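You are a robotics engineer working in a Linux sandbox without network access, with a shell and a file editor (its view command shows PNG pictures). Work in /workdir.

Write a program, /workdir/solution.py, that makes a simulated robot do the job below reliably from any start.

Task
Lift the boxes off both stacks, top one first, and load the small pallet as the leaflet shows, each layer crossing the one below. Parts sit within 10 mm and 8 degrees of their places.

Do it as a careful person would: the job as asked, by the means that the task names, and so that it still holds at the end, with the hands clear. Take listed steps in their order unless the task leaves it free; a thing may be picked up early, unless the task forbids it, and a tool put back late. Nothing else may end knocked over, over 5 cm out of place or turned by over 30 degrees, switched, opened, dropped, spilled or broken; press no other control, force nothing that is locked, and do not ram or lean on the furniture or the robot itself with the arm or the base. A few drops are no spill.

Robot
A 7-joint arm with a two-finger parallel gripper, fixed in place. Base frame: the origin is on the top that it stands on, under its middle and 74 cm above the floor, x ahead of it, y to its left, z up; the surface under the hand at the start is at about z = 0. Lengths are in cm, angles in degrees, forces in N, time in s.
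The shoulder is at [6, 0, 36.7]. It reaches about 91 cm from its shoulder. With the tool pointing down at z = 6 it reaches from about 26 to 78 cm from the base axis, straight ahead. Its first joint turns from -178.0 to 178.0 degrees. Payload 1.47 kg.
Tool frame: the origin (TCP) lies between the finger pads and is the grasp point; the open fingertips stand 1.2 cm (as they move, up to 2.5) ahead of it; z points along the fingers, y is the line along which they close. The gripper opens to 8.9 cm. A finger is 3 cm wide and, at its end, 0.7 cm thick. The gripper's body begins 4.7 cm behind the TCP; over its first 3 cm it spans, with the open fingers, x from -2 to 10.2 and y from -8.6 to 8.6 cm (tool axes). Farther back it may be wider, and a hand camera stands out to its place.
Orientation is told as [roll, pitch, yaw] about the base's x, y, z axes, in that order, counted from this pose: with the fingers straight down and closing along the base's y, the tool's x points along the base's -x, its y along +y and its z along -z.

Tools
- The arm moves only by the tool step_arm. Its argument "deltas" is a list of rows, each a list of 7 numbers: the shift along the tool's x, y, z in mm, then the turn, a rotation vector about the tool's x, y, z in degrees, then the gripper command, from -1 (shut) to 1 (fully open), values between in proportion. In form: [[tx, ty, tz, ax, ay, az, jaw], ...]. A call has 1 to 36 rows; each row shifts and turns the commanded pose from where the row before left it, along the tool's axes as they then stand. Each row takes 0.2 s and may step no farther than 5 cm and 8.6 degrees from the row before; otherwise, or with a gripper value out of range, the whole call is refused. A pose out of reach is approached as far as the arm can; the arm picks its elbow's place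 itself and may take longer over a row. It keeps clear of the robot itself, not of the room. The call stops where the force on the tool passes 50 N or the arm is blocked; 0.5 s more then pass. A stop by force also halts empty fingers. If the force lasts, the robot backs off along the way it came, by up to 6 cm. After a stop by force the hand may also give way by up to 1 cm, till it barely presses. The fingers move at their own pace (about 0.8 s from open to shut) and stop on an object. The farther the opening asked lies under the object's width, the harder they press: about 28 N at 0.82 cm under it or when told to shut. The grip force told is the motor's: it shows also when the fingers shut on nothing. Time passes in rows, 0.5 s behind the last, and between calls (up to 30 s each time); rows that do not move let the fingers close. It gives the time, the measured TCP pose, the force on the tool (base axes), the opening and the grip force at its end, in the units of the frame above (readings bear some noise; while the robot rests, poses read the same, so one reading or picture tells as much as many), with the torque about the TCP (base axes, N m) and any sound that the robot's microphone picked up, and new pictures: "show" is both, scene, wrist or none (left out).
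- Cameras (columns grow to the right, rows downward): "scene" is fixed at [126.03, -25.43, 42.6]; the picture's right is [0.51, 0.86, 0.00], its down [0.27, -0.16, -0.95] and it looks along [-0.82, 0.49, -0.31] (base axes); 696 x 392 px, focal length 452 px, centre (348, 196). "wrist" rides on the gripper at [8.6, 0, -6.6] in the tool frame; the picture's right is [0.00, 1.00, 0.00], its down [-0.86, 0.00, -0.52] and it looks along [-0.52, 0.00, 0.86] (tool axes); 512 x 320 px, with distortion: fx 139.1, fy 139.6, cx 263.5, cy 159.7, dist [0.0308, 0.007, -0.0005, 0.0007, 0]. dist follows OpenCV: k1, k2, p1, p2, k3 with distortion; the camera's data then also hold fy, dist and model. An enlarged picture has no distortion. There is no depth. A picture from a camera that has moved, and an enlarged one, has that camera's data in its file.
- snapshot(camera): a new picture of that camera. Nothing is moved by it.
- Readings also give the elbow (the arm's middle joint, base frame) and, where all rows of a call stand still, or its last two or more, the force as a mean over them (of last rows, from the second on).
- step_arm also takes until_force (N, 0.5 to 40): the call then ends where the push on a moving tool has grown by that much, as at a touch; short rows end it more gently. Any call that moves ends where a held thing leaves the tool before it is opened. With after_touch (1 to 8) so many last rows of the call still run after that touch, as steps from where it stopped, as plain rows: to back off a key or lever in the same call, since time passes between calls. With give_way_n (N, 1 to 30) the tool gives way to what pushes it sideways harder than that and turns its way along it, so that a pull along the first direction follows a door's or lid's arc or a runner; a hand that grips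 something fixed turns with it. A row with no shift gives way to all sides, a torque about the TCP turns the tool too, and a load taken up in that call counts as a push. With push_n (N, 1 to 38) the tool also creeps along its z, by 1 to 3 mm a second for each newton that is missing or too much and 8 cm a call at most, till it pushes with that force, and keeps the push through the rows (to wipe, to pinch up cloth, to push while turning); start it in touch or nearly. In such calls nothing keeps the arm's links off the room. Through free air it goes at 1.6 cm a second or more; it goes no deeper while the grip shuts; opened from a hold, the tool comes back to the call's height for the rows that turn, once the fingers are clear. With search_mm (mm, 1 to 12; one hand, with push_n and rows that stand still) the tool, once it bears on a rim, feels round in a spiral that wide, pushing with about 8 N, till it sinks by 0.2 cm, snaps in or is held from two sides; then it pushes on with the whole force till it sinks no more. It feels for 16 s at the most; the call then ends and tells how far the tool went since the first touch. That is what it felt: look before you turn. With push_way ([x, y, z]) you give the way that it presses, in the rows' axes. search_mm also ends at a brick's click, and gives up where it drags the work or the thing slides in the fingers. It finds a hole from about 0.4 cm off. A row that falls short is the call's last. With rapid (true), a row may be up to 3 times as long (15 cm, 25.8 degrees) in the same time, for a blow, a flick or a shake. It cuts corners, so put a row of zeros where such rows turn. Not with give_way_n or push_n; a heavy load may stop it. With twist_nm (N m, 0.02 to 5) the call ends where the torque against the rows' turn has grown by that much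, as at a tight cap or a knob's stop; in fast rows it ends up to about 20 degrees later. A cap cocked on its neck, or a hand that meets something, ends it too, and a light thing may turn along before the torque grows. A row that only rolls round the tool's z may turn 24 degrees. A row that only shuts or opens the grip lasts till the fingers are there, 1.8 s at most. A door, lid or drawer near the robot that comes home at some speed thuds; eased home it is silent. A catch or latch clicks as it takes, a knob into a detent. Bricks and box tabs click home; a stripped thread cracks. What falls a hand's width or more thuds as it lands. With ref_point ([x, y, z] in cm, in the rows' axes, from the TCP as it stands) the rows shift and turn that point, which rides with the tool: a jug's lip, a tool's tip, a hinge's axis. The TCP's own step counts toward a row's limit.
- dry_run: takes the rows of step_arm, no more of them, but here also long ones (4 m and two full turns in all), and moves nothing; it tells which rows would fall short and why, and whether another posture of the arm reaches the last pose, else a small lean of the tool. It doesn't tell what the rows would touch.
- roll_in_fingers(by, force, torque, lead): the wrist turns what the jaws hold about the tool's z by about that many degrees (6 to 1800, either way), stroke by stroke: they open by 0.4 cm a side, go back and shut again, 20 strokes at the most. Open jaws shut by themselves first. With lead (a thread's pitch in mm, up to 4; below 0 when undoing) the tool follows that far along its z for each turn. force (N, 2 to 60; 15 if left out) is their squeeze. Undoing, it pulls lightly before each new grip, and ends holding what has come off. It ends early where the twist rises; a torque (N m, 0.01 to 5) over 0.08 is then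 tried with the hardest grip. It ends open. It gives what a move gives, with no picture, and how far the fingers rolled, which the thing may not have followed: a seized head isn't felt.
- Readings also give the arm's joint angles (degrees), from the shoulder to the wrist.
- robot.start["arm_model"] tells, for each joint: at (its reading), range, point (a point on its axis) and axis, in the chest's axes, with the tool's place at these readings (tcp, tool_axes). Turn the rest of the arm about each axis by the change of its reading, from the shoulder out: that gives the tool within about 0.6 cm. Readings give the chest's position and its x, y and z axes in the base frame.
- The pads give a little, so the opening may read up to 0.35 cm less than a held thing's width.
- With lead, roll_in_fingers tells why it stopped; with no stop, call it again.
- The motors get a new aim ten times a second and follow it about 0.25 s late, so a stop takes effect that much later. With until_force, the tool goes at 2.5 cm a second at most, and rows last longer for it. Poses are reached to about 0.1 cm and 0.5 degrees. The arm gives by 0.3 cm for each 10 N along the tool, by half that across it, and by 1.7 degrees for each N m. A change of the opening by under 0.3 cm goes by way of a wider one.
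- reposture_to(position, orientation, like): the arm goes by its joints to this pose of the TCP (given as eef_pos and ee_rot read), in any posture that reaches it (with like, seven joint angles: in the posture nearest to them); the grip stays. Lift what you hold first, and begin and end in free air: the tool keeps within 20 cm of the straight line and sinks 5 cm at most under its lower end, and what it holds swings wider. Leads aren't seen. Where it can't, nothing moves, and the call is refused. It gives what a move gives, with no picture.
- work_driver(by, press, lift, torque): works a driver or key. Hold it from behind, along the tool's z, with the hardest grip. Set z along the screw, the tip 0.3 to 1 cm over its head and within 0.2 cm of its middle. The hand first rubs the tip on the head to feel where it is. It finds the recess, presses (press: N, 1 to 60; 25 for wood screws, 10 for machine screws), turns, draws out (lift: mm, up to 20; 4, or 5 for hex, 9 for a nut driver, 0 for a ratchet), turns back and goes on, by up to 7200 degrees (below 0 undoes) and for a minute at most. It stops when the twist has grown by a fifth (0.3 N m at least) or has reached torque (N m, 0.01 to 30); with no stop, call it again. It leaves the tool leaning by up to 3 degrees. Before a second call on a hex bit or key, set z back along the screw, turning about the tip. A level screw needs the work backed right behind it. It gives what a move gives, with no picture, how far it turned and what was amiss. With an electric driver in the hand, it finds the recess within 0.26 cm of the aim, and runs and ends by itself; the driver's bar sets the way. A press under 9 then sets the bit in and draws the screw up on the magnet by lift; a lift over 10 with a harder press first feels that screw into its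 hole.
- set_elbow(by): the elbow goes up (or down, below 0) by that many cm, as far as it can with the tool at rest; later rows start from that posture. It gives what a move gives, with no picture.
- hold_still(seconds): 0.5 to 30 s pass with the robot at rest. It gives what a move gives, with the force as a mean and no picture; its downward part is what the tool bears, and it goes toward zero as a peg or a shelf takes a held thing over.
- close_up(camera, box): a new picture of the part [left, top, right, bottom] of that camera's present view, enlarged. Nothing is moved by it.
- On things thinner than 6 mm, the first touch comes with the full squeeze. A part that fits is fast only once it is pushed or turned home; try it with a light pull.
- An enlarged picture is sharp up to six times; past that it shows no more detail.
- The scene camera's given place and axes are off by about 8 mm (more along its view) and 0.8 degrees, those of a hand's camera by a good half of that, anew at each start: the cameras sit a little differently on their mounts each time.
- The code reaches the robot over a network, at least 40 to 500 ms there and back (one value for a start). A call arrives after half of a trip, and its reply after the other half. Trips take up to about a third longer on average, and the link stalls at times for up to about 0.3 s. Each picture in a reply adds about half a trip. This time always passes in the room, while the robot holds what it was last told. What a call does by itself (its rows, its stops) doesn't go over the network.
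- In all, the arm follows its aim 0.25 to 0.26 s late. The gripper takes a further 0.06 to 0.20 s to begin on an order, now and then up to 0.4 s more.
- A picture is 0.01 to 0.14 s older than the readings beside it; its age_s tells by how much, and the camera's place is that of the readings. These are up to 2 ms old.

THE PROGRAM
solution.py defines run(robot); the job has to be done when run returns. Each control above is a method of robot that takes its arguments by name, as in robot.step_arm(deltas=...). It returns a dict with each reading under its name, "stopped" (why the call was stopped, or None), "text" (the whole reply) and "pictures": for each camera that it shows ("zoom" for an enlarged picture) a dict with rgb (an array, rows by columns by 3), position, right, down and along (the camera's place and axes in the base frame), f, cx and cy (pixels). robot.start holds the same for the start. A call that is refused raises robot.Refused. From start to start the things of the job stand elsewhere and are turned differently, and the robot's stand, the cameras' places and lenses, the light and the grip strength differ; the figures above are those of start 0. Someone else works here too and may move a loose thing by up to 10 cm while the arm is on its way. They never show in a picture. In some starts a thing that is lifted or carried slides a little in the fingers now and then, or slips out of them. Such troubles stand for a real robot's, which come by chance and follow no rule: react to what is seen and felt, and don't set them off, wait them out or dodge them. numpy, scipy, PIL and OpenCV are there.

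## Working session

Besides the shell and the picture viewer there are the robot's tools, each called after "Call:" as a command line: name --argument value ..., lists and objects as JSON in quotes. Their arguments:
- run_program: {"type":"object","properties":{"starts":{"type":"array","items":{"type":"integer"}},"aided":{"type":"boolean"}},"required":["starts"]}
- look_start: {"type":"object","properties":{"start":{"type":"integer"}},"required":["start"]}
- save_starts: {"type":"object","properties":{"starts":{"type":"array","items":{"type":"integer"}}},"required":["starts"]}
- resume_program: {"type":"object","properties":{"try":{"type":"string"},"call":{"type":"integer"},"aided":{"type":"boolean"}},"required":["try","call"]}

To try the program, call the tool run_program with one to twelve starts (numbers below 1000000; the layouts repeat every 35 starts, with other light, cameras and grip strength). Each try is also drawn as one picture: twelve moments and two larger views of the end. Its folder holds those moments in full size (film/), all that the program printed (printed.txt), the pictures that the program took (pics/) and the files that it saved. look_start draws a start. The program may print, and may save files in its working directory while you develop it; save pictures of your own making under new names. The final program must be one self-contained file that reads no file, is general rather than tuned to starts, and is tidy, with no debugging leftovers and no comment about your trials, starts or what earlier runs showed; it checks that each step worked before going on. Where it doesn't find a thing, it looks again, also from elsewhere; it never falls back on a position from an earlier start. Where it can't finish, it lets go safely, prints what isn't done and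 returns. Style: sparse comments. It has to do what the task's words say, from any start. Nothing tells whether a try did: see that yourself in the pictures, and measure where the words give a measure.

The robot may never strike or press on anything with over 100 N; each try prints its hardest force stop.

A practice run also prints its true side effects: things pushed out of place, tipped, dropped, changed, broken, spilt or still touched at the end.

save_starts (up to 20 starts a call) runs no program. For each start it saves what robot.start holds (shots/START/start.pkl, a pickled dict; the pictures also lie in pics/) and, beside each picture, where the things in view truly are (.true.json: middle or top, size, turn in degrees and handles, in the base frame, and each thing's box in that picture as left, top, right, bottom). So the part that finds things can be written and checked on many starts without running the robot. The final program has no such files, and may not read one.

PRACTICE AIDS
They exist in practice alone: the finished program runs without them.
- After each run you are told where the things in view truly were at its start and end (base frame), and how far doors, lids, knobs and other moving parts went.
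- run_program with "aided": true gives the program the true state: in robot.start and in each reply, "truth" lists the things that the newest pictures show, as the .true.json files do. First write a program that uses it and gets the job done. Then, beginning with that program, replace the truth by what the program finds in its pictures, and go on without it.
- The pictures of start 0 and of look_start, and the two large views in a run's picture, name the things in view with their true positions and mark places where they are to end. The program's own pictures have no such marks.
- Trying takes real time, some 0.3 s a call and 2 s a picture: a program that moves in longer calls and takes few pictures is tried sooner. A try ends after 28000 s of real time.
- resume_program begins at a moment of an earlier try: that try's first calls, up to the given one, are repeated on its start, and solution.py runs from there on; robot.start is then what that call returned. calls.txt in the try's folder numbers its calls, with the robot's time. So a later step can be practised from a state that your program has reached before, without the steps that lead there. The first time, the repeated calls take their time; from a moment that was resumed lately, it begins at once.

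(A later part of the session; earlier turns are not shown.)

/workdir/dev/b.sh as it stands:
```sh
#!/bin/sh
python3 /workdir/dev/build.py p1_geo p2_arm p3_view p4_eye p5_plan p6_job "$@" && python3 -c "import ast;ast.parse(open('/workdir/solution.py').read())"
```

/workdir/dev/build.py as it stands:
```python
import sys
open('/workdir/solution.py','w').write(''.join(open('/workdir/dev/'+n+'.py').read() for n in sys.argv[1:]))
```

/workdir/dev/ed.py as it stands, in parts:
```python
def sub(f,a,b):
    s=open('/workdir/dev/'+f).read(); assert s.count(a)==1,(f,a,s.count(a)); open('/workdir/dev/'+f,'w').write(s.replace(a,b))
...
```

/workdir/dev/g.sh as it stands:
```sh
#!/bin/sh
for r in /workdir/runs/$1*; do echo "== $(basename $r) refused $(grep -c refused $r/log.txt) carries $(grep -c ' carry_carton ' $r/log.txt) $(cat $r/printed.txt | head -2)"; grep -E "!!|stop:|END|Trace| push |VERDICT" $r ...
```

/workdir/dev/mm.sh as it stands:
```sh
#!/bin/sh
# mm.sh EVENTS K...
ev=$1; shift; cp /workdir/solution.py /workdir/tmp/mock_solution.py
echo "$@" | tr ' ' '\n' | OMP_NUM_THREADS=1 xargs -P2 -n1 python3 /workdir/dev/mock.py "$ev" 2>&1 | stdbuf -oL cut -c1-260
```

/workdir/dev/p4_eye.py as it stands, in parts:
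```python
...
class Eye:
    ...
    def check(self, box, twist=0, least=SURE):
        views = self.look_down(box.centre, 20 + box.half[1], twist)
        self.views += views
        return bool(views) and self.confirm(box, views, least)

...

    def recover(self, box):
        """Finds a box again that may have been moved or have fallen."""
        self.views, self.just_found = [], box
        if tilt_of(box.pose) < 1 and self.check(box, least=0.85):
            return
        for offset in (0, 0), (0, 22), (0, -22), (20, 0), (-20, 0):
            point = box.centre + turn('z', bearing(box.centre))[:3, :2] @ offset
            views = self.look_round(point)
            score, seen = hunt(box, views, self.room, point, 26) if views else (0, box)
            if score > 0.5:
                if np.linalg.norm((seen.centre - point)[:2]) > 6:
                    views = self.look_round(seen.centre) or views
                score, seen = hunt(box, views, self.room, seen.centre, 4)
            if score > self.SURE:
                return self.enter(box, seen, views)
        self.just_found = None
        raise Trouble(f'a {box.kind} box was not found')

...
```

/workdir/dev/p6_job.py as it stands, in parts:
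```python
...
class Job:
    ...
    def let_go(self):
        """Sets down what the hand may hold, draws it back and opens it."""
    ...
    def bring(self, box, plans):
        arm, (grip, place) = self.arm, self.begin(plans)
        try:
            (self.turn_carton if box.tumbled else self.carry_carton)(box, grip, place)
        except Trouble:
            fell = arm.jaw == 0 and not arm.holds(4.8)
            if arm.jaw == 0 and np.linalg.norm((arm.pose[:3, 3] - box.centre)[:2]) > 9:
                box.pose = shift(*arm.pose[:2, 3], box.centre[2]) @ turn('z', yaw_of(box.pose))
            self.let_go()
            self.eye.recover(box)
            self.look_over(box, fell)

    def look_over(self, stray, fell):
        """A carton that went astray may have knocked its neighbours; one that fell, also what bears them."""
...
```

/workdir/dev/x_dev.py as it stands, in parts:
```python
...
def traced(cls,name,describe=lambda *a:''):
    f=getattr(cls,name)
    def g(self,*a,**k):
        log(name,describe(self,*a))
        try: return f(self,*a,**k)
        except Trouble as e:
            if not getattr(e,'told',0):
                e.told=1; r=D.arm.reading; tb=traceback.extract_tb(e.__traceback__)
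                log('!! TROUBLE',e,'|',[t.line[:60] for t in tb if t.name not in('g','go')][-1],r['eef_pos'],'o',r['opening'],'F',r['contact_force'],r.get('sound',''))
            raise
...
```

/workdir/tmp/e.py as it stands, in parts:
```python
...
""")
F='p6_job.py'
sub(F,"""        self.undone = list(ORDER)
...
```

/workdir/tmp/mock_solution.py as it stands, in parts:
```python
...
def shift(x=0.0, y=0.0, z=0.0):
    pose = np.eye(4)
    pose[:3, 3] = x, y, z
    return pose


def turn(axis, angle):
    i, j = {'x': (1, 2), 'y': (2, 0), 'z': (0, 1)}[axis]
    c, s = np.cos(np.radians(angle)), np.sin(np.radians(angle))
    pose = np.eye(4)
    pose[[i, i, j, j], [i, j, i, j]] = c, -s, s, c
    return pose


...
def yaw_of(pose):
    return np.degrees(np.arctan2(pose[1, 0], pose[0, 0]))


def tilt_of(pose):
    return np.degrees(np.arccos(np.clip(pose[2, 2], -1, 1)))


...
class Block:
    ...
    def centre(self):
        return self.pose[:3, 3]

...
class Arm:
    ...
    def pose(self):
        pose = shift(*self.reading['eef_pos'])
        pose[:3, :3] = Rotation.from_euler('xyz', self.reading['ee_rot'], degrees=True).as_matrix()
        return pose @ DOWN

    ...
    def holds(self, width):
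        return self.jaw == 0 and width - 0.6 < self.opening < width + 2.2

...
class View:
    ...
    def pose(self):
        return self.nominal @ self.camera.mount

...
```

```bash
cd /workdir; grep -vE "confirm<|face<|scan<" tmp/m3/log.txt | cut -c1-220 | sed -n 20,110p
```

```text
124 carry_carton brown [ 10.08 -29.5   12.  ] o0 R0 p-0 -> [ 35.06 -34.75] q [-82 -24   0 160   0  44  -7]
135 !! TROUBLE the carton is not in the hand |  [35.06, -34.75, 22.66] o 0.0 F [0, 0, 0] 
135 let_go 
137 recover 
157     hunt brown pic [32, 33, 34, 35, 36] span 26 score 0.79 [ 13.43 -29.86  11.98] up [0. 0. 1.] err 0.30 [-0.29  0.08 -0.02] yaw 0.5 tilt 0/0
170     hunt brown pic [37, 38, 39, 40, 41] span 4 score 0.89 [ 13.67 -29.95  12.08] up [-0. -0.  1.] err 0.09 [-0.04 -0.01  0.08] yaw -1.9 tilt 0/0
170 look_over 
170 inspect 
192 carry_carton brown [ 13.72 -29.93  12.  ] o0 R0 p-0 -> [ 35.06 -34.75] q [-76 -22   0 158   0  44   3]
214 carry_carton brown [ 68.   -23.59  12.  ] o0 R0 p-0 -> [ 38.75 -24.94] q [-21  45   0  70   0  65  62]
235 carry_carton brown [  1.19 -31.99  12.  ] o-3 R0 p-0 -> [ 28.94 -21.25] q [-97 -13   0 150   0  43 -22]
258 inspect 
266 load_layer 
268 carry_carton white [ 52.09 -29.38   7.2 ] o0 R0 p-0 -> [ 35.04 -21.25] q [-33  26   0 110   0  44   3]
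278 !! TROUBLE the carton is not in the hand |  [52.38, -29.48, 34.87] o 0.0 F [0, 0, 0] 
278 let_go 
280 recover 
285 look_over 
285 inspect 
305 carry_carton white [ 52.58 -30.15   7.2 ] o0 R0 p-0 -> [ 35.04 -21.25] q [-33  27   0 107   0  45   1]
310 !! TROUBLE the fingers did not get the carton |  [52.58, -30.15, 8.56] o 4.8 F [0, 0, 0] 
310 let_go 
311       stop: force [52.58, -30.15, 7.0] goal [ 52.58 -30.15   3.  ] F [0, 0, 0] o 4.8 
314 recover 
320 look_over 
320 inspect 
323 carry_carton white [ 52.91 -30.31   7.2 ] o0 R0 p-0 -> [ 35.04 -21.25] q [-33  28   0 106   0  46   2]
327 !! TROUBLE the fingers did not get the carton |  [52.91, -30.31, 8.56] o 4.8 F [0, 0, 0] 
327 let_go 
328       stop: force [52.91, -30.31, 7.0] goal [ 52.91 -30.31   3.  ] F [0, 0, 0] o 4.8 
332 recover 
338 look_over 
338 inspect 
341 carry_carton white [ 52.66 -30.06   7.2 ] o0 R0 p-0 -> [ 35.04 -21.25] q [-33  27   0 107   0  45   2]
345 !! TROUBLE the fingers did not get the carton |  [52.66, -30.06, 8.56] o 4.8 F [0, 0, 0] 
345 let_go 
346       stop: force [52.66, -30.06, 7.0] goal [ 52.66 -30.06   3.  ] F [0, 0, 0] o 4.8 
350 recover 
356 look_over 
356 inspect 
358 carry_carton white [ 52.98 -30.24   7.2 ] o0 R0 p-0 -> [ 35.04 -21.25] q [-33  28   0 106   0  46   2]
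363 !! TROUBLE the fingers did not get the carton |  [52.98, -30.24, 8.56] o 4.8 F [0, 0, 0] 
363 let_go 
364       stop: force [52.98, -30.24, 7.0] goal [ 52.98 -30.24   3.  ] F [0, 0, 0] o 4.8 
367 recover 
373 look_over 
373 inspect 
376 carry_carton white [ 52.72 -29.98   7.2 ] o0 R0 p-0 -> [ 35.04 -21.25] q [-33  27   0 107   0  45   2]
381 !! TROUBLE the fingers did not get the carton |  [52.72, -29.98, 8.56] o 4.8 F [0, 0, 0] 
381 let_go 
382       stop: force [52.72, -29.98, 7.0] goal [ 52.72 -29.98   3.  ] F [0, 0, 0] o 4.8 
385 recover 
391 look_over 
391 inspect 
394 carry_carton white [ 53.04 -30.13   7.2 ] o0 R0 p-0 -> [ 35.04 -21.25] q [-33  28   0 106   0  46   2]
398 !! TROUBLE the fingers did not get the carton |  [53.04, -30.13, 8.56] o 4.8 F [0, 0, 0] 
398 let_go 
399       stop: force [53.04, -30.13, 7.0] goal [ 53.04 -30.13   3.  ] F [0, 0, 0] o 4.8 
403 recover 
409 look_over 
409 inspect 
411 carry_carton white [ 53.08 -30.08   7.2 ] o0 R0 p-0 -> [ 35.04 -21.25] q [-33  28   0 106   0  46   3]
416 !! TROUBLE the fingers did not get the carton |  [53.08, -30.08, 8.56] o 4.8 F [0, 0, 0] 
416 let_go 
417       stop: force [53.08, -30.08, 7.0] goal [ 53.08 -30.08   3.  ] F [0, 0, 0] o 4.8 
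420 recover 
427 look_over 
427 inspect 
429 carry_carton white [ 53.13 -30.02   7.2 ] o0 R0 p-0 -> [ 35.04 -21.25] q [-32  28   0 106   0  46   3]
434 !! TROUBLE the fingers did not get the carton |  [53.13, -30.02, 8.56] o 4.8 F [0, 0, 0] 
434 let_go 
435       stop: force [53.13, -30.02, 7.0] goal [ 53.13 -30.02   3.  ] F [0, 0, 0] o 4.8 
438 recover 
444 look_over 
444 inspect 
447 carry_carton white [ 53.16 -29.96   7.2 ] o0 R0 p-0 -> [ 35.04 -21.25] q [-32  28   0 106   0  46   3]
451 !! TROUBLE the fingers did not get the carton |  [53.16, -29.96, 8.56] o 4.8 F [0, 0, 0] 
451 let_go 
452       stop: force [53.16, -29.96, 7.0] goal [ 53.16 -29.96   3.  ] F [0, 0, 0] o 4.8 
456 recover 
462 look_over 
462 inspect 
464 carry_carton white [ 52.89 -29.7    7.2 ] o0 R0 p-0 -> [ 35.04 -21.25] q [-32  27   0 107   0  45   4]
469 !! TROUBLE the fingers did not get the carton |  [52.89, -29.7, 8.56] o 4.8 F [0, 0, 0] 
469 let_go 
470       stop: force [52.89, -29.7, 7.0] goal [ 52.89 -29.7    3.  ] F [0, 0, 0] o 4.8 
473 recover 
480 look_over 
480 inspect 
482 carry_carton white [ 53.24 -29.83   7.2 ] o0 R0 p-0 -> [ 35.04 -21.25] q [-32  28   0 106   0  46   3]
487 !! TROUBLE the fingers did not get the carton |  [53.24, -29.83, 8.56] o 4.8 F [0, 0, 0] 
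```

```bash
cd /workdir/dev; cat ed.py; python3 - <<'E'
from ed import *
sub('p4_eye.py','''    def recover(self, box):
        """Finds a box again that may have been moved or have fallen."""
        self.views, self.just_found = [], box
        if tilt_of(box.pose) < 1 and self.check(box, least=0.85):''','''    def recover(self, box, upset=False):
        """Finds a box again that may have been moved or have fallen."""
        self.views, self.just_found = [], box
        if not upset and tilt_of(box.pose) < 1 and self.check(box, least=0.85):''')
sub('p6_job.py','''            fell = arm.jaw == 0 and not arm.holds(4.8)
            if arm.jaw == 0 and np.linalg.norm((arm.pose[:3, 3] - box.centre)[:2]) > 9:
                box.pose = shift(*arm.pose[:2, 3], box.centre[2]) @ turn('z', yaw_of(box.pose))
            self.let_go()
            self.eye.recover(box)
            self.look_over(box, fell)''','''            gripped, held = arm.jaw == 0, arm.holds(4.8)
            if gripped and np.linalg.norm((arm.pose[:3, 3] - box.centre)[:2]) > 9:
                box.pose = shift(*arm.pose[:2, 3], box.centre[2]) @ turn('z', yaw_of(box.pose))
            self.let_go()
            self.eye.recover(box, upset=gripped)
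            self.look_over(box, fell=gripped and not held)''')
E
sed -i 's/    def g(self,\*a,\*\*k):/    def g(self,*a,**k):/' x_dev.py; cd ..; sh dev/b.sh x_dev; cd dev; time ./mm.sh "{3:('slip',12),7:('slip',25,90),'move':9}" 3 8
```

```text
def sub(f,a,b):
    s=open('/workdir/dev/'+f).read(); assert s.count(a)==1,(f,a,s.count(a)); open('/workdir/dev/'+f,'w').write(s.replace(a,b))
def between(f,a,b,new):
    s=open('/workdir/dev/'+f).read(); i=s.index(a); j=s.index(b,i) if b else len(s); open('/workdir/dev/'+f,'w').write(s[:i]+new+s[j:])
3 197s worst 0.22 troubles 2 push 1 ['slip brown at 132s -> [ 14. -30.  12.]', 'slip white at 269s -> [ 53. -29.   8.]']
8 217s worst 0.40 troubles 2 push 1 ['slip brown at 129s -> [35. -3.  2.]', 'slip green at 274s -> [ 34. -23.   3.]']
real	3m37.802s
user	6m36.953s
sys	0m4.148s
```

```bash
cd /workdir; sh dev/b.sh x_dev x_knock
```

```text
(no output)
```

Call:
run_program --starts '[350,351,352,353]' --aided true

```text
start 350: the program ran to its end; ended at 1349 s after 616 calls; force stops 0; side effects: none; picture: runs/033_start350/film.png
truly, at the start (base frame, cm): wide flat box middle [27.3, 15.8, 16.9], turned 35.0 degrees; brown gearbox box middle [23.4, 13.3, 12.0], turned 124.0 degrees; brown gearbox box middle [31.2, 18.4, 12.0], turned 123.0 degrees; brown gearbox box middle [68.8, 12.8, 12.0], turned -101.0 degrees; brown gearbox box middle [82.6, 10.6, 12.0], turned -98.0 degrees; white coupling box middle [23.2, 13.3, 7.2], turned 124.0 degrees; white coupling box middle [31.1, 18.6, 7.2], turned 124.0 degrees; white coupling box middle [68.9, 12.5, 7.2], turned -101.0 degrees; white coupling box middle [82.6, 10.8, 7.2], turned -99.0 degrees; green filter box middle [23.3, 13.2, 2.4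], turned 123.0 degrees; green filter box middle [31.4, 18.4, 2.4], turned 123.0 degrees; green filter box middle [68.8, 12.5, 2.4], turned -100.0 degrees; green filter box middle [82.7, 11.0, 2.4], turned -97.0 degrees; small pallet middle [52.0, 12.0, 1.6], turned 0.0 degrees
truly, at the end (base frame, cm): wide flat box middle [50.8, 12.1, 5.6], turned 1.0 degrees; brown gearbox box middle [49.0, 18.5, 10.4], turned -180.0 degrees; brown gearbox box middle [55.0, 5.0, 10.4], turned -180.0 degrees; brown gearbox box middle [45.3, 8.9, 10.4], turned -90.0 degrees; brown gearbox box middle [58.8, 15.0, 10.4], turned -90.0 degrees; white coupling box middle [45.4, 15.1, 15.2], turned 90.0 degrees; white coupling box middle [58.9, 8.9, 15.2], turned 90.0 degrees; white coupling box middle [48.9, 5.1, 15.2], turned 0.0 degrees; white coupling box middle [54.9, 18.5, 15.2], turned 0.0 degrees; green filter box middle [55.1, 5.0, 20.0], turned 0.0 degrees; green filter box middle [45.2, 8.9, 20.0], turned 91.0 degrees; green filter box middle [58.7, 15.0, 20.0], turned -90.0 degrees; green filter box middle [49.0, 18.5, 20.0], turned 0.0 degrees; small pallet middle [51.9, 11.9, 1.6], turned 0.0 degrees

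start 351: the program ran to its end; ended at 836 s after 508 calls; force stops 0; side effects: none; picture: runs/033_start351/film.png
truly, at the start (base frame, cm): wide flat box middle [7.4, -38.3, 16.9], turned -3.0 degrees; brown gearbox box middle [2.8, -37.9, 12.0], turned 86.0 degrees; brown gearbox box middle [12.1, -38.6, 12.0], turned 85.0 degrees; brown gearbox box middle [56.1, -22.4, 12.0], turned -43.0 degrees; brown gearbox box middle [53.5, -40.5, 12.0], turned -61.0 degrees; white coupling box middle [2.7, -37.7, 7.2], turned 86.0 degrees; white coupling box middle [12.1, -38.4, 7.2], turned 86.0 degrees; white coupling box middle [56.4, -22.5, 7.2], turned -43.0 degrees; white coupling box middle [53.3, -40.4, 7.2], turned -62.0 degrees; green filter box middle [2.7, -37.9, 2.4], turned 85.0 degrees; green filter box middle [12.2, -38.8, 2.4], turned 85.0 degrees; green filter box middle [56.3, -22.6, 2.4], turned -43.0 degrees; green filter box middle [53.3, -40.2, 2.4], turned -60.0 degrees; small pallet middle [32.0, -28.0, 1.6], turned 0.0 degrees
truly, at the end (base frame, cm): wide flat box middle [32.1, -28.0, 5.6], turned 90.0 degrees; brown gearbox box middle [28.9, -21.3, 10.4], turned 180.0 degrees; brown gearbox box middle [35.1, -34.9, 10.4], turned 0.0 degrees; brown gearbox box middle [25.3, -31.1, 10.4], turned -90.0 degrees; brown gearbox box middle [38.7, -25.0, 10.4], turned -90.0 degrees; white coupling box middle [35.0, -21.3, 15.2], turned 180.0 degrees; white coupling box middle [28.8, -34.9, 15.2], turned -180.0 degrees; white coupling box middle [25.1, -25.1, 15.2], turned -90.0 degrees; white coupling box middle [38.7, -31.1, 15.2], turned -90.0 degrees; green filter box middle [35.0, -34.8, 20.0], turned -180.0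 degrees; green filter box middle [28.9, -21.3, 20.0], turned 180.0 degrees; green filter box middle [25.2, -31.1, 20.0], turned -90.0 degrees; green filter box middle [38.7, -24.9, 20.0], turned -90.0 degrees; small pallet middle [32.1, -28.1, 1.6], turned 0.0 degrees

start 352: the program ran to its end; ended at 1002 s after 511 calls; force stops 0; side effects: none; picture: runs/033_start352/film.png
truly, at the start (base frame, cm): wide flat box middle [74.8, -15.8, 16.9], turned 178.0 degrees; brown gearbox box middle [79.5, -16.1, 12.0], turned -93.0 degrees; brown gearbox box middle [70.1, -15.6, 12.0], turned -94.0 degrees; brown gearbox box middle [32.0, -17.9, 12.0], turned 83.0 degrees; brown gearbox box middle [28.9, 0.4, 12.0], turned -7.0 degrees; white coupling box middle [79.5, -16.3, 7.2], turned -93.0 degrees; white coupling box middle [70.1, -15.8, 7.2], turned -93.0 degrees; white coupling box middle [31.9, -17.6, 7.2], turned 83.0 degrees; white coupling box middle [28.7, 0.3, 7.2], turned -7.0 degrees; green filter box middle [79.5, -16.1, 2.4], turned -94.0 degrees; green filter box middle [70.0, -15.4, 2.4], turned -95.0 degrees; green filter box middle [31.9, -17.6, 2.4], turned 83.0 degrees; green filter box middle [28.5, 0.4, 2.4], turned -6.0 degrees; small pallet middle [48.0, -12.0, 1.6], turned -180.0 degrees
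truly, at the end (base frame, cm): wide flat box middle [48.1, -11.7, 5.6], turned 180.0 degrees; brown gearbox box middle [54.8, -8.9, 10.4], turned -90.0 degrees; brown gearbox box middle [51.1, -18.8, 10.4], turned -180.0 degrees; brown gearbox box middle [45.0, -5.2, 10.4], turned 0.0 degrees; white coupling box middle [41.3, -8.7, 15.2], turned -90.0 degrees; white coupling box middle [45.2, -18.7, 15.2], turned -180.0 degrees; white coupling box middle [54.8, -14.8, 15.2], turned 90.0 degrees; white coupling box middle [51.0, -5.2, 15.2], turned -180.0 degrees; green filter box middle [54.9, -9.1, 20.0], turned -90.0 degrees; green filter box middle [51.2, -18.7, 20.0], turned -180.0 degrees; green filter box middle [41.3, -15.2, 20.0], turned 90.0 degrees; green filter box middle [45.0, -5.2, 20.0], turned -180.0 degrees; small pallet middle [48.0, -11.8, 1.6], turned -180.0 degrees

start 353: the program ran to its end; ended at 1042 s after 582 calls; force stops 0; side effects: none; picture: runs/033_start353/film.png
truly, at the start (base frame, cm): wide flat box middle [5.7, -30.8, 16.9], turned 17.0 degrees; brown gearbox box middle [1.2, -32.0, 12.0], turned 106.0 degrees; brown gearbox box middle [10.2, -29.5, 12.0], turned 105.0 degrees; brown gearbox box middle [52.1, -29.4, 12.0], turned -35.0 degrees; brown gearbox box middle [68.0, -23.6, 12.0], turned 97.0 degrees; white coupling box middle [1.0, -31.9, 7.2], turned 106.0 degrees; white coupling box middle [10.1, -29.3, 7.2], turned 106.0 degrees; white coupling box middle [52.4, -29.4, 7.2], turned -35.0 degrees; white coupling box middle [68.1, -23.7, 7.2], turned 96.0 degrees; green filter box middle [1.1, -32.0, 2.4], turned 105.0 degrees; green filter box middle [10.4, -29.6, 2.4], turned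 105.0 degrees; green filter box middle [52.3, -29.5, 2.4], turned -35.0 degrees; green filter box middle [68.0, -24.0, 2.4], turned 98.0 degrees; small pallet middle [32.0, -28.0, 1.6], turned 0.0 degrees
truly, at the end (base frame, cm): wide flat box middle [31.7, -28.1, 5.6], turned 91.0 degrees; brown gearbox box middle [38.7, -25.0, 10.4], turned 90.0 degrees; brown gearbox box middle [35.0, -34.9, 10.4], turned -179.0 degrees; brown gearbox box middle [25.2, -31.4, 10.4], turned -89.0 degrees; brown gearbox box middle [28.8, -21.4, 10.4], turned 0.0 degrees; white coupling box middle [29.0, -35.0, 15.2], turned -180.0 degrees; white coupling box middle [25.2, -25.0, 15.2], turned -89.0 degrees; white coupling box middle [35.0, -21.4, 15.2], turned 1.0 degrees; white coupling box middle [38.9, -31.1, 15.2], turned 90.0 degrees; green filter box middle [28.8, -21.3, 20.0], turned -180.0 degrees; green filter box middle [35.1, -34.9, 20.0], turned -180.0 degrees; green filter box middle [25.3, -31.2, 20.0], turned -89.0 degrees; green filter box middle [38.8, -25.1, 20.0], turned 90.0 degrees; small pallet middle [32.0, -28.1, 1.6], turned 0.0 degrees
```

```bash
cd /workdir; sh dev/g.sh 033 220 30; grep -vE "confirm<|face<|scan<" runs/033_start350/log.txt | cut -c1-200 | sed -n 8,75p
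```

```text
== 033_start350 refused 0 carries 26 
142       stop: stopped in row 25: the force on the tool changed by as much as was ask [58.67, 14.33, 12.59] goal [58.76 14.35 10.52] F [-0.1, 0.0, -1.8] o 5.64 
152 !! TROUBLE dropped for practice | raise Trouble('dropped for practice') [63.78, 16.62, 23.57] o 0.0 F [-0.7, 0.4, -0.5] 
394       stop: stopped in row 5: the force on the tool changed by as much as was aske [81.71, 9.76, 6.61] goal [82.42 10.51  3.64] F [2.6, -0.7, 2.0] o 8.05 
394 !! TROUBLE the hand met something on its way to a carton | raise Trouble('the hand met something on its way to a carton [81.71, 9.76, 6.61] o 8.05 F [2.6, -0.7, 2.0] 
417       stop: stopped in row 6: the force on the tool changed by as much as was aske [81.68, 7.88, 5.94] goal [82.28  7.86  3.31] F [0.6, 0.1, 1.8] o 8.17 
417 !! TROUBLE the hand met something on its way to a carton | raise Trouble('the hand met something on its way to a carton [81.68, 7.88, 5.94] o 8.17 F [0.6, 0.1, 1.8] 
442       stop: stopped in row 5: the force on the tool changed by as much as was aske [81.61, 8.35, 6.23] goal [82.48  9.82  3.81] F [-0.1, -0.3, -0.1] o 7.92 
442 !! TROUBLE the hand met something on its way to a carton | raise Trouble('the hand met something on its way to a carton [81.61, 8.35, 6.23] o 7.92 F [-0.1, -0.3, -0.1] 
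469       stop: stopped in row 6: the force on the tool changed by as much as was aske [81.72, 9.88, 6.13] goal [82.4  10.52  3.64] F [0.8, -0.5, 2.0] o 8.09 
469 !! TROUBLE the hand met something on its way to a carton | raise Trouble('the hand met something on its way to a carton [81.72, 9.88, 6.13] o 8.09 F [0.8, -0.5, 2.0] 
493       stop: stopped in row 6: the force on the tool changed by as much as was aske [81.81, 7.92, 5.71] goal [82.28  7.86  3.31] F [1.7, 0.6, 0.8] o 8.16 
493 !! TROUBLE the hand met something on its way to a carton | raise Trouble('the hand met something on its way to a carton [81.81, 7.92, 5.71] o 8.16 F [1.7, 0.6, 0.8] 
518       stop: stopped in row 6: the force on the tool changed by as much as was aske [82.07, 9.94, 5.83] goal [82.4  10.52  3.64] F [0.3, -0.2, 0.8] o 8.02 
518 !! TROUBLE the hand met something on its way to a carton | raise Trouble('the hand met something on its way to a carton [82.07, 9.94, 5.83] o 8.02 F [0.3, -0.2, 0.8] 
569       stop: stopped in row 5: the force on the tool changed by as much as was aske [6.23, 49.52, 4.31] goal [ 5.96 49.81  2.1 ] F [0.0, 0.3, -0.5] o 5.6 
578 !! TROUBLE dropped for practice | raise Trouble('dropped for practice') [4.09, 51.26, 15.16] o 0.0 F [0.4, -0.4, -0.1] 
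644 !! TROUBLE the carton is not where it was | raise Trouble('the carton is not where it was') [65.6, 11.99, 18.98] o 8.89 F [0.2, 0.1, 0.2] 
1348 VERDICT pallet [ 0.15 -0.06] w 1.12/1 | b 0.04/0 0.08/0 0.33/0 0.33/0 | w 0.08/0 0.30/0 0.19/0 0.38/0 | g 0.04/0 0.11/1 0.39/0 0.25/0
1348 END cpu 343 pics 167 []
== 033_start351 refused 22 carries 18 
147       stop: stopped in row 7: the held thing left the tool; the commanded pose is  [24.13, -31.54, 23.18] goal [ 25.22 -31.08  23.11] F [-0.5, -0.8, -0.6] o 0.03 
147 !! TROUBLE a move ended short (stopped in row 7: the held thing left the tool; the commanded pose is now the measured one) | arm.go(raised(goal, height) @ hold) [24.13, -31.54, 23.18] o 0.03 F [-0.5, -0.8, -0.6] 
194 push 
219 push 
262       stop: stopped in row 16: the force on the tool changed by as much as was ask [25.17, -31.06, 11.83] goal [ 25.22 -31.09   9.86] F [-0.1, -0.3, -2.8] o 5.58 
271 !! TROUBLE dropped for practice | raise Trouble('dropped for practice') [20.14, -33.48, 22.68] o 0.04 F [-0.1, 0.5, 0.4] 
475       stop: stopped in row 31: the force on the tool changed by as much as was ask [-17.11, -38.2, 4.03] goal [-17.63 -38.12   1.55] F [0.1, -0.3, -1.3] o 5.59 
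484 !! TROUBLE dropped for practice | raise Trouble('dropped for practice') [-20.19, -38.26, 14.62] o 0.01 F [0.7, -0.4, -0.3] 
836 VERDICT pallet [-0.13  0.07] w 0.10/0 | b 0.33/0 0.19/0 0.19/0 0.18/0 | w 0.18/0 0.38/0 0.41/0 0.08/0 | g 0.33/0 0.29/0 0.08/0 0.28/0
836 END cpu 139 pics 127 []
== 033_start352 refused 3 carries 16 
226       stop: stopped in row 22: the force on the tool changed by as much as was ask [49.27, -18.67, 11.82] goal [ 49.28 -18.71   9.86] F [-0.4, 0.7, -1.6] o 5.59 
237 !! TROUBLE dropped for practice | raise Trouble('dropped for practice') [51.52, -23.84, 22.79] o 0.0 F [0.2, -0.4, -0.4] 
416       stop: stopped in row 13: the force on the tool changed by as much as was ask [39.48, -7.88, 15.84] goal [38.52 -7.42 13.63] F [-0.4, -1.0, -2.1] o 5.58 
426 !! TROUBLE dropped for practice | raise Trouble('dropped for practice') [36.24, -6.41, 26.66] o 0.0 F [-0.1, 0.7, -0.8] 
627 !! TROUBLE a white box was not found | raise Trouble(f'a {box.kind} box was not found') [33.62, -7.21, 35.45] o 8.87 F [0.7, -0.9, -0.5] 
906 !! TROUBLE the carton did not get to its place | raise Trouble('the carton did not get to its place') [41.33, -20.62, 29.13] o 8.01 F [-0.4, 0.3, -0.3] 
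1000 VERDICT pallet [ 0.02 -0.16] w 0.14/0 | b 0.41/180 0.18/0 0.08/0 0.39/0 | w 0.30/0 0.19/0 0.08/0 0.19/180 | g 0.39/0 0.36/0 0.08/0 0.48/0
1000 END cpu 198 pics 157 []
== 033_start353 refused 30 carries 16 
196       stop: stopped in row 21: the force on the tool changed by as much as was ask [38.7, -25.11, 12.44] goal [ 38.75 -25.15  10.37] F [-0.1, 0.6, -1.8] o 5.6 
205 !! TROUBLE dropped for practice | raise Trouble('dropped for practice') [43.79, -22.88, 23.3] o 0.01 F [-0.8, 0.6, -0.4] 
286       stop: stopped in row 6: the held thing left the tool; the commanded pose is  [44.42, -22.44, 20.37] goal [ 44.53 -21.61  30.73] F [-0.7, 0.5, -1.0] o 0.0 
286 !! TROUBLE a move ended short (stopped in row 6: the held thing left the tool; the commanded pose is now the measured one) | arm.go(arm.at_height(take, take[2, 3] + height - box.centre[ [44.42, -22.44, 20.37] o 0.0 F
561       stop: stopped in row 6: the held thing left the tool; the commanded pose is  [10.04, -29.38, 21.1] goal [  9.99 -29.35  21.16] F [1.0, -0.5, -0.5] o 0.0 
561 !! TROUBLE a move ended short (stopped in row 6: the held thing left the tool; the commanded pose is now the measured one) | arm.go(arm.at_height(take, take[2, 3] + height - box.centre[ [10.04, -29.38, 21.1] o 0.0 F 
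623       stop: stopped in row 13: the force on the tool changed by as much as was ask [28.1, -36.9, 16.62] goal [ 27.8  -37.63  14.66] F [0.3, -0.5, -2.5] o 5.58 
632 !! TROUBLE dropped for practice | raise Trouble('dropped for practice') [26.82, -39.86, 27.56] o 0.01 F [-0.1, 0.2, -0.1] 
1041 VERDICT pallet [ 0.02 -0.02] w 0.30/1 | b 0.29/0 0.41/1 0.19/1 0.19/0 | w 0.11/1 0.25/1 0.29/0 0.29/0 | g 0.33/0 0.19/1 0.25/0 0.19/0
1041 END cpu 196 pics 139 []
45    columns 6 extra pics 0 err 0.14 [-0.06 -0.12 -0.  ] yaw 2.0 tilt 0/0
45 find 
59 load_wide 
59 carry_wide 
66    wide plan depth 2.6 tilt 24 skew 0 heading 90 [-28.  31.   5. 115.  36. 117. -69.]
100 recover 
104 find 
115 load_layer 
119 carry_carton brown [82.7  10.43 12.  ] o0 R-14 p-15 -> [58.79 14.9 ] q [ -2  52   9  65   7  47 -85]
142       stop: stopped in row 25: the force on the tool changed by as much as was ask [58.67, 14.33, 12.59] goal [58.76 14.35 10.52] F [-0.1, 0.0, -1.8] o 5.64 
152 DROPPED at edge
152 !! TROUBLE dropped for practice | raise Trouble('dropped for practice') [63.78, 16.62, 23.57] o 0.0 F [-0.7, 0.4, -0.5] 
152 let_go 
157 recover 
169     hunt brown pic [25, 26, 27, 28, 29] span 26 score 0.59 [64.2  17.07  9.21] up [-0. -0.  1.] err 0.76 [ 0.7  -0.23 -0.19] yaw 6.3 tilt 0/31
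169     hunt brown pic [25, 26, 27, 28, 29] span 4 score 0.58 [64.3  17.22  8.93] up [0.01 0.01 1.  ] err 0.93 [ 0.8  -0.08 -0.47] yaw 5.5 tilt 1/31
201     hunt brown pic [30, 31, 32, 33, 34] span 26 score 0.68 [63.46 17.18  9.91] up [-0.01  0.74 -0.67] err 0.53 [-0.04 -0.12  0.51] yaw 0.4 tilt 132/31
223     hunt brown pic [35, 36, 37, 38, 39] span 4 score 0.65 [63.38 17.16  9.41] up [-0.16  0.53  0.83] err 0.18 [-0.12 -0.14  0.01] yaw -0.9 tilt 33/31
223 look_over 
223 inspect 
238 carry_carton brown [68.88 12.64 12.  ] o1.8 R0 p-0 -> [45.3   8.78] q [ 12  41   1  76  -1  63 -66]
270 carry_carton brown [31.21 18.24 12.  ] o0 R0 p-0 -> [55.11  5.1 ] q [ 33 -22   3 158   2  44  92]
304 carry_carton brown [23.42 13.1  12.  ] o-3 R8 p-30 -> [48.98 18.59] q [ -28  -16   27  154   28   68 -142]
331 drag 
331 drag 
331 drag 
344 carry_carton white [82.7  10.42  7.2 ] o0 R-14 p-15 -> [27. 45.] q [ 12  55 -14  65  32  48  83]
379 drag 
379 drag 
379 drag 
387 carry_carton green [82.7  10.42  2.4 ] o0 R-14 p-15 -> [13. 36.] q [ 12  55 -14  65  31  48  82]
394       stop: stopped in row 5: the force on the tool changed by as much as was aske [81.71, 9.76, 6.61] goal [82.42 10.51  3.64] F [2.6, -0.7, 2.0] o 8.05 
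394 !! TROUBLE the hand met something on its way to a carton | raise Trouble('the hand met something on its way to a carton [81.71, 9.76, 6.61] o 8.05 F [2.6, -0.7, 2.0] 
394 let_go 
398 recover 
404 look_over 
404 inspect 
404 drag 
404 drag 
404 drag 
412 carry_carton green [82.7  10.81  2.4 ] o-3 R-14 p-0 -> [50. 33.] q [  7  57   0  60  -4  50 -74]
417       stop: stopped in row 6: the force on the tool changed by as much as was aske [81.68, 7.88, 5.94] goal [82.28  7.86  3.31] F [0.6, 0.1, 1.8] o 8.17 
417 !! TROUBLE the hand met something on its way to a carton | raise Trouble('the hand met something on its way to a carton [81.68, 7.88, 5.94] o 8.17 F [0.6, 0.1, 1.8] 
417 let_go 
422 recover 
427 look_over 
427 inspect 
427 drag 
427 drag 
427 drag 
436 carry_carton green [82.71 10.81  2.4 ] o0 R-14 p-30 -> [ 7. 48.] q [   1   56   -6   63   45   53 -114]
442       stop: stopped in row 5: the force on the tool changed by as much as was aske [81.61, 8.35, 6.23] goal [82.48  9.82  3.81] F [-0.1, -0.3, -0.1] o 7.92 
442 !! TROUBLE the hand met something on its way to a carton | raise Trouble('the hand met something on its way to a carton [81.61, 8.35, 6.23] o 7.92 F [-0.1, -0.3, -0.1] 
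442 let_go 
447 recover 
454 look_over 
454 inspect 
454 drag 
454 drag 
454 drag 
463 carry_carton green [82.73 10.78  2.4 ] o0 R-14 p-15 -> [13. 36.] q [ 12  56 -15  63  33  49  81]
469       stop: stopped in row 6: the force on the tool changed by as much as was aske [81.72, 9.88, 6.13] goal [82.4  10.52  3.64] F [0.8, -0.5, 2.0] o 8.09 
469 !! TROUBLE the hand met something on its way to a carton | raise Trouble('the hand met something on its way to a carton [81.72, 9.88, 6.13] o 8.09 F [0.8, -0.5, 2.0] 
469 let_go 
473 recover 
479 look_over 
479 inspect 
479 drag 
```

```bash
cd /workdir; grep -vE "confirm<|face<|scan<| drag | let_go|inspect|stop:" runs/033_start352/log.txt | cut -c1-200 | sed -n 12,62p; echo; grep -E "wide" runs/033_start350/log.txt | cut -c1-200 | tail -8
```

```text
86    wide plan depth 2.6 tilt 24 skew 20 heading -90 [ 24.  54.  -4.  77. -85.  91.  41.]
120 recover 
124 find 
136 load_layer 
140 carry_carton brown [ 79.44 -16.17  12.  ] o0 R-8 p-0 -> [54.76 -8.9 ] q [-13  60   1  45   1  66  79]
175 carry_carton brown [ 31.97 -17.86  12.  ] o0 R0 p-0 -> [ 41.27 -15.03] q [-35 -20   0 157   0  44  62]
205 carry_carton brown [ 70.13 -15.57  12.  ] o-1.8 R0 p-0 -> [ 51.08 -18.71] q [-32  48  26  69 -21  68 -91]
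237 DROPPED at edge
237 !! TROUBLE dropped for practice | raise Trouble('dropped for practice') [51.52, -23.84, 22.79] o 0.0 F [0.2, -0.4, -0.4] 
242 recover 
253     hunt brown pic [33, 34, 35, 36, 37] span 26 score 0.86 [ 53.8  -31.29   2.42] up [-0.  0.  1.] err 0.13 [ 0.1  -0.09  0.02] yaw 0.1 tilt 0/180
274     hunt brown pic [38, 39, 40, 41, 42] span 4 score 0.93 [ 53.74 -31.32   2.44] up [-0. -0.  1.] err 0.13 [ 0.04 -0.12  0.04] yaw -0.1 tilt 0/180
274 look_over 
296 carry_carton brown [54.64 -7.85 10.5 ] o0 R0 p-0 -> [54.76 -8.9 ] q [ -7  14  -3 122   1  45  79]
324 carry_carton brown [ 53.72 -31.28   2.4 ] o1.8 R0 p-0 -> [ 51.08 -18.71] q [-35  26   0 106   0  47 -40]
356 carry_carton brown [28.85  0.36 12.  ] o-3 R0 p-15 -> [44.96 -5.22] q [ -2 -14   0 149   2  59   4]
388 load_layer 
393 carry_carton white [ 79.44 -16.17   7.2 ] o0 R-8 p-0 -> [41.26 -8.93] q [-13  62   0  50   2  61  79]
426 DROPPED at edge
426 !! TROUBLE dropped for practice | raise Trouble('dropped for practice') [36.24, -6.41, 26.66] o 0.0 F [-0.1, 0.7, -0.8] 
430 recover 
441     hunt white pic [64, 65, 66, 67, 68] span 26 score 0.55 [28.64 -6.77  7.28] up [0.93 0.14 0.33] err 5.77 [-2.66 -0.17 -5.12] yaw 67.9 tilt 70/90
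464     hunt white pic [69, 70, 71, 72] span 4 score 0.43 [29.21 -7.6  11.28] up [0.73 0.44 0.53] err 2.58 [-2.09 -1.   -1.12] yaw 51.4 tilt 58/90
485     hunt white pic [73, 74, 75, 76, 77] span 26 score 0.53 [29.97 -6.98  9.28] up [-0.85  0.06  0.53] err 3.41 [-1.33 -0.38 -3.12] yaw -37.7 tilt 58/90
506     hunt white pic [78, 79, 80, 81] span 4 score 0.49 [30.74 -6.34 11.46] up [-0.86 -0.06  0.5 ] err 1.13 [-0.56  0.26 -0.94] yaw 65.4 tilt 60/90
521       refused it found no way there; nothing moved [-86. -29.  20. 140.  14.  54. -11.] [-73. -46.  16. 145.  12.  78. -13.] [ 23. -21.  38.]
524       refused it found no way there; nothing moved [-79. -37.  17. 142.  12.  66. -12.] [-73. -46.  16. 145.  12.  78. -13.] [ 23. -21.  38.]
525       refused it found no way there; nothing moved [-74. -42.  15. 144.  11.  71. -11.] [-73. -46.  16. 145.  12.  78. -13.] [ 23. -21.  38.]
538     hunt white pic [82, 83, 84, 85, 86] span 26 score 0.53 [31.24 -6.16 12.31] up [-0.  1. -0.] err 0.45 [-0.06  0.44 -0.09] yaw 0.7 tilt 90/90
562     hunt white pic [87, 88, 89, 90] span 4 score 0.53 [30.44 -7.47 10.31] up [-0.88  0.12  0.46] err 2.42 [-0.86 -0.87 -2.09] yaw 54.6 tilt 63/90
583     hunt white pic [91, 92, 93, 94, 95] span 26 score 0.39 [33.55  7.55 12.07] up [-0.   -0.01  1.  ] err 9.95 [4.75 7.25 4.87] yaw -86.8 tilt 1/0
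605     hunt white pic [96, 97, 98] span 26 score 0.53 [31.17 -6.5  12.52] up [-0.01  1.   -0.01] err 0.20 [-0.13  0.1   0.12] yaw -2.0 tilt 91/90
627     hunt white pic [99, 100, 101, 102] span 4 score 0.54 [30.2  -7.98  8.96] up [-0.86  0.08  0.5 ] err 3.86 [-1.1  -1.38 -3.44] yaw 36.6 tilt 60/90
627 !! TROUBLE a white box was not found | raise Trouble(f'a {box.kind} box was not found') [33.62, -7.21, 35.45] o 8.87 F [0.7, -0.9, -0.5] 
646 carry_carton white [ 31.97 -17.87   7.2 ] o-4.5 R0 p-15 -> [ 54.77 -15.  ] q [-48  -4  -3 140  13  55  37]
680 carry_carton white [ 70.13 -15.57   7.2 ] o1.8 R0 p-0 -> [ 44.98 -18.72] q [-29  47  27  71 -21  67 -87]
715 carry_carton white [28.9   0.29  7.2 ] o-3 R8 p-0 -> [51.06 -5.21] q [  31  -34  -24  164  -26   53 -146]
753 recover 
770     hunt white pic [119, 120, 121, 122, 123] span 26 score 0.78 [24.13 -9.24  2.33] up [0. 0. 1.] err 0.25 [-0.17  0.16 -0.07] yaw 3.0 tilt 0/180
791     hunt white pic [124, 125, 126, 127] span 4 score 0.75 [23.99 -9.39  2.55] up [0. 0. 1.] err 0.34 [-0.31  0.01  0.15] yaw -1.2 tilt 0/180
802 carry_carton white [24.35 -9.48  2.4 ] o1.8 R0 p15 -> [41.26 -8.93] q [ -6 -25 -28 156  -8  61  22]
836 load_layer 
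840 carry_carton green [ 79.44 -16.17   2.4 ] o0 R-8 p15 -> [54.76 -8.9 ] q [ -3  57  -7  53 -10  62 -89]
873 carry_carton green [ 31.97 -17.87   2.4 ] o-4.5 R0 p-15 -> [ 41.27 -15.03] q [-49 -10  -2 137  12  64  39]
879 carry_carton green [ 32.51 -21.21   2.4 ] o-3 R0 p-15 -> [ 41.27 -15.03] q [-47  -5  -5 132  11  65  36]
906 !! TROUBLE the carton did not get to its place | raise Trouble('the carton did not get to its place') [41.33, -20.62, 29.13] o 8.01 F [-0.4, 0.3, -0.3] 
912 recover 
915 look_over 
924 carry_carton green [ 70.13 -15.57   2.4 ] o-1.8 R0 p-0 -> [ 51.08 -18.71] q [ -17   43    2   65   -2   72 -101]
960 carry_carton green [28.9   0.29  2.4 ] o1.8 R14 p-15 -> [44.96 -5.22] q [  13  -26    0  150   -8   74 -155]
1000 VERDICT pallet [ 0.02 -0.16] w 0.14/0 | b 0.41/180 0.18/0 0.08/0 0.39/0 | w 0.30/0 0.19/0 0.08/0 0.19/180 | g 0.39/0 0.36/0 0.08/0 0.48/0

82     face<feel_wide wide pic [14] sup 0.81 moved [-0.17  0.02  0.08] [-0.  0. -0.] | err 0.28 [ 0.23 -0.16  0.06] yaw -0.4 tilt 24/24
104     confirm<check wide pic [15, 16] sup 0.98 moved [-0.02 -0.05  0.  ] [ 0.  0. -1.] | err 0.18 [-0.01 -0.18 -0.  ] yaw 0.3 tilt 0/0
235     confirm<check wide pic [40, 41] sup 0.91 moved [0.01 0.44 0.  ] [0. 0. 1.] | err 0.18 [ 0.05 -0.17 -0.  ] yaw 0.3 tilt 0/0
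639     confirm<check wide pic [91, 92] sup 0.57 moved [0.13 0.82 0.  ] [0. 0. 1.] | err 0.14 [ 0.04 -0.14 -0.  ] yaw -0.1 tilt 0/0
639     confirm<check wide pic [91, 92] sup 0.29 moved [0.18 0.52 0.  ] [ 0.  0. -1.] | err 5.98 [-0.39 -5.97 -0.  ] yaw -1.3 tilt 0/0
639     confirm<check wide pic [91, 92] sup 0.27 moved [0.4  0.45 0.  ] [ 0.  0. -1.] | err 2.77 [-0.37 -2.75 -0.  ] yaw -0.6 tilt 0/0
639     confirm<check wide pic [91, 92] sup 0.43 moved [-0.97  0.04  0.  ] [0. 0. 1.] | err 1.89 [-0.04  1.89 -0.  ] yaw 0.5 tilt 0/0
639     confirm<check wide pic [91, 92] sup 0.29 moved [0.46 0.2  0.  ] [ 0.  0. -2.] | err 6.33 [-0.27  6.32 -0.  ] yaw -1.9 tilt 0/0
```

```bash
cd /workdir; grep -vE "confirm<|face<|scan<| drag | let_go|inspect|stop:" runs/033_start350/log.txt | cut -c1-170 | sed -n 40,90p; cat tmp/mont.py
```

```text
454 look_over 
463 carry_carton green [82.73 10.78  2.4 ] o0 R-14 p-15 -> [13. 36.] q [ 12  56 -15  63  33  49  81]
469 !! TROUBLE the hand met something on its way to a carton | raise Trouble('the hand met something on its way to a carton [81.72, 9.88, 6.13] o 8.09 F [0.8, -0.5, 2.0] 
473 recover 
479 look_over 
487 carry_carton green [82.69 10.81  2.4 ] o-3 R-14 p-0 -> [50. 33.] q [  8  56  -2  61  -3  50 -74]
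493 !! TROUBLE the hand met something on its way to a carton | raise Trouble('the hand met something on its way to a carton [81.81, 7.92, 5.71] o 8.16 F [1.7, 0.6, 0.8] 
498 recover 
504 look_over 
512 carry_carton green [82.7  10.81  2.4 ] o0 R-14 p-15 -> [13. 36.] q [ 12  56 -14  64  32  48  82]
518 !! TROUBLE the hand met something on its way to a carton | raise Trouble('the hand met something on its way to a carton [82.07, 9.94, 5.83] o 8.02 F [0.3, -0.2, 0.8] 
523 recover 
529 look_over 
539 carry_carton green [82.7 10.8  2.4] o0 R-14 p-30 -> [ 7. 48.] q [   1   56   -6   64   45   52 -114]
578 DROPPED at edge
578 !! TROUBLE dropped for practice | raise Trouble('dropped for practice') [4.09, 51.26, 15.16] o 0.0 F [0.4, -0.4, -0.1] 
583 recover 
596     hunt green pic [79, 80, 81, 82, 83] span 26 score 0.83 [ 2.67 52.66  2.61] up [-0.03  0.01  1.  ] err 0.21 [-0.03 -0.04  0.21] yaw -0.1 tilt 2/0
620     hunt green pic [84, 85, 86, 87, 88] span 4 score 0.85 [ 2.7  52.58  2.51] up [ 0.01 -0.02  1.  ] err 0.16 [-0.   -0.12  0.11] yaw -0.1 tilt 1/0
620 look_over 
643 carry_carton brown [62.19 16.09 10.21] o-1.8 R-8 p-15 -> [58.79 14.9 ] q [  2  57   7  53   9  91 -72]
644 !! TROUBLE the carton is not where it was | raise Trouble('the carton is not where it was') [65.6, 11.99, 18.98] o 8.89 F [0.2, 0.1, 0.2] 
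648 recover 
662     hunt brown pic [94, 95, 96, 97, 98] span 26 score 0.67 [64.65 17.45  3.54] up [0.01 1.   0.01] err 0.30 [-0.15 -0.05 -0.26] yaw -3.3 tilt 90/95
662     hunt brown pic [94, 95, 96, 97, 98] span 4 score 0.67 [64.64 17.26  3.87] up [0.01 1.   0.01] err 0.29 [-0.16 -0.24  0.07] yaw -3.1 tilt 90/95
662 look_over 
714 carry_carton white [68.87 12.62  7.2 ] o0 R0 p-0 -> [ 9. 36.] q [ 27  46 -22  80  18  58 -78]
737 carry_carton white [70.23 11.77  7.2 ] o0 R0 p-0 -> [ 9. 36.] q [ 26  48 -22  76  19  60 -78]
771 recover 
802     hunt brown pic [106, 107, 108, 109, 110] span 26 score 0.66 [65.43 17.69  3.38] up [ 0.08 -0.96 -0.28] err 0.08 [-0.07 -0.01 -0.02] yaw -3.6 tilt 106/108
802     hunt brown pic [106, 107, 108, 109, 110] span 4 score 0.66 [65.4  17.75  3.46] up [ 0.07 -0.94 -0.34] err 0.12 [-0.1   0.05  0.06] yaw -4.8 tilt 110/108
840 turn_carton 
870 recover 
882     hunt brown pic [111, 112, 113, 114, 115] span 26 score 0.91 [50.99 31.84  2.83] up [-0.   -1.    0.01] err 0.18 [ 0.09 -0.16  0.03] yaw -0.1 tilt 90/90
882     hunt brown pic [111, 112, 113, 114, 115] span 4 score 0.92 [50.94 31.85  2.83] up [0. 1. 0.] err 0.15 [ 0.04 -0.15  0.03] yaw -0.3 tilt 90/90
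915 turn_carton 
941 recover 
955     hunt brown pic [116, 117, 118, 119, 120] span 26 score 0.84 [51.12 31.8   6.53] up [-1.  0.  0.] err 0.21 [ 0.02 -0.2   0.03] yaw 77.4 tilt 90/90
955     hunt brown pic [116, 117, 118, 119, 120] span 4 score 0.84 [51.12 31.76  6.53] up [ 1.  0. -0.] err 0.24 [ 0.02 -0.24  0.03] yaw -89.5 tilt 90/90
985 turn_carton 
1008 recover 
1020 carry_carton brown [41.54 33.57  2.4 ] o-1.8 R0 p-0 -> [58.79 14.9 ] q [ 40  17   1 124   0  39 -86]
1054 load_layer 
1059 carry_carton white [31.21 18.24  7.2 ] o0 R0 p-0 -> [58.8  8.8] q [ 37 -13  -1 160  -1  33 -87]
1091 carry_carton white [23.42 13.1   7.2 ] o0 R8 p30 -> [45.29 14.88] q [ 63 -18   6 155 -21  67 134]
1120 carry_carton white [26.89 45.    2.4 ] o1.8 R0 p-0 -> [55.08 18.6 ] q [ 66  13   2 120  -1  47  93]
1154 carry_carton white [ 8.94 36.01  2.4 ] o-1.8 R0 p-0 -> [49.01  5.09] q [ 78 -11   4 148   1  42  87]
1191 load_layer 
1195 carry_carton green [68.87 12.62  2.4 ] o1.8 R14 p-0 -> [58.79 14.9 ] q [  8  55   6  51   0  87 -69]
1201 carry_carton green [71.31 12.99  2.4 ] o0 R0 p15 -> [58.79 14.9 ] q [ 20  56  -4  50 -10  80 -64]
1207 carry_carton green [71.35 12.03  2.4 ] o0 R0 p15 -> [58.79 14.9 ] q [ 19  55  -4  52 -11  79 -65]
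import sys,glob,cv2,numpy as np
d=sys.argv[1]; ims=[]
for n in sys.argv[3:]:
    im=cv2.imread(glob.glob(f'{d}/pics/{int(n):03d}_zoom*.png')[0]); im=cv2.resize(im,(448,280),interpolation=cv2.INTER_AREA); cv2.putText(im,n,(4,22),0,0.8,(0,255,255),2); ims.append(im)
k=int(sys.argv[2])
while len(ims)%k: ims.append(ims[0]*0)
cv2.imwrite('/workdir/tmp/s.png',np.vstack([np.hstack(ims[i:i+k]) for i in range(0,len(ims),k)]))
```

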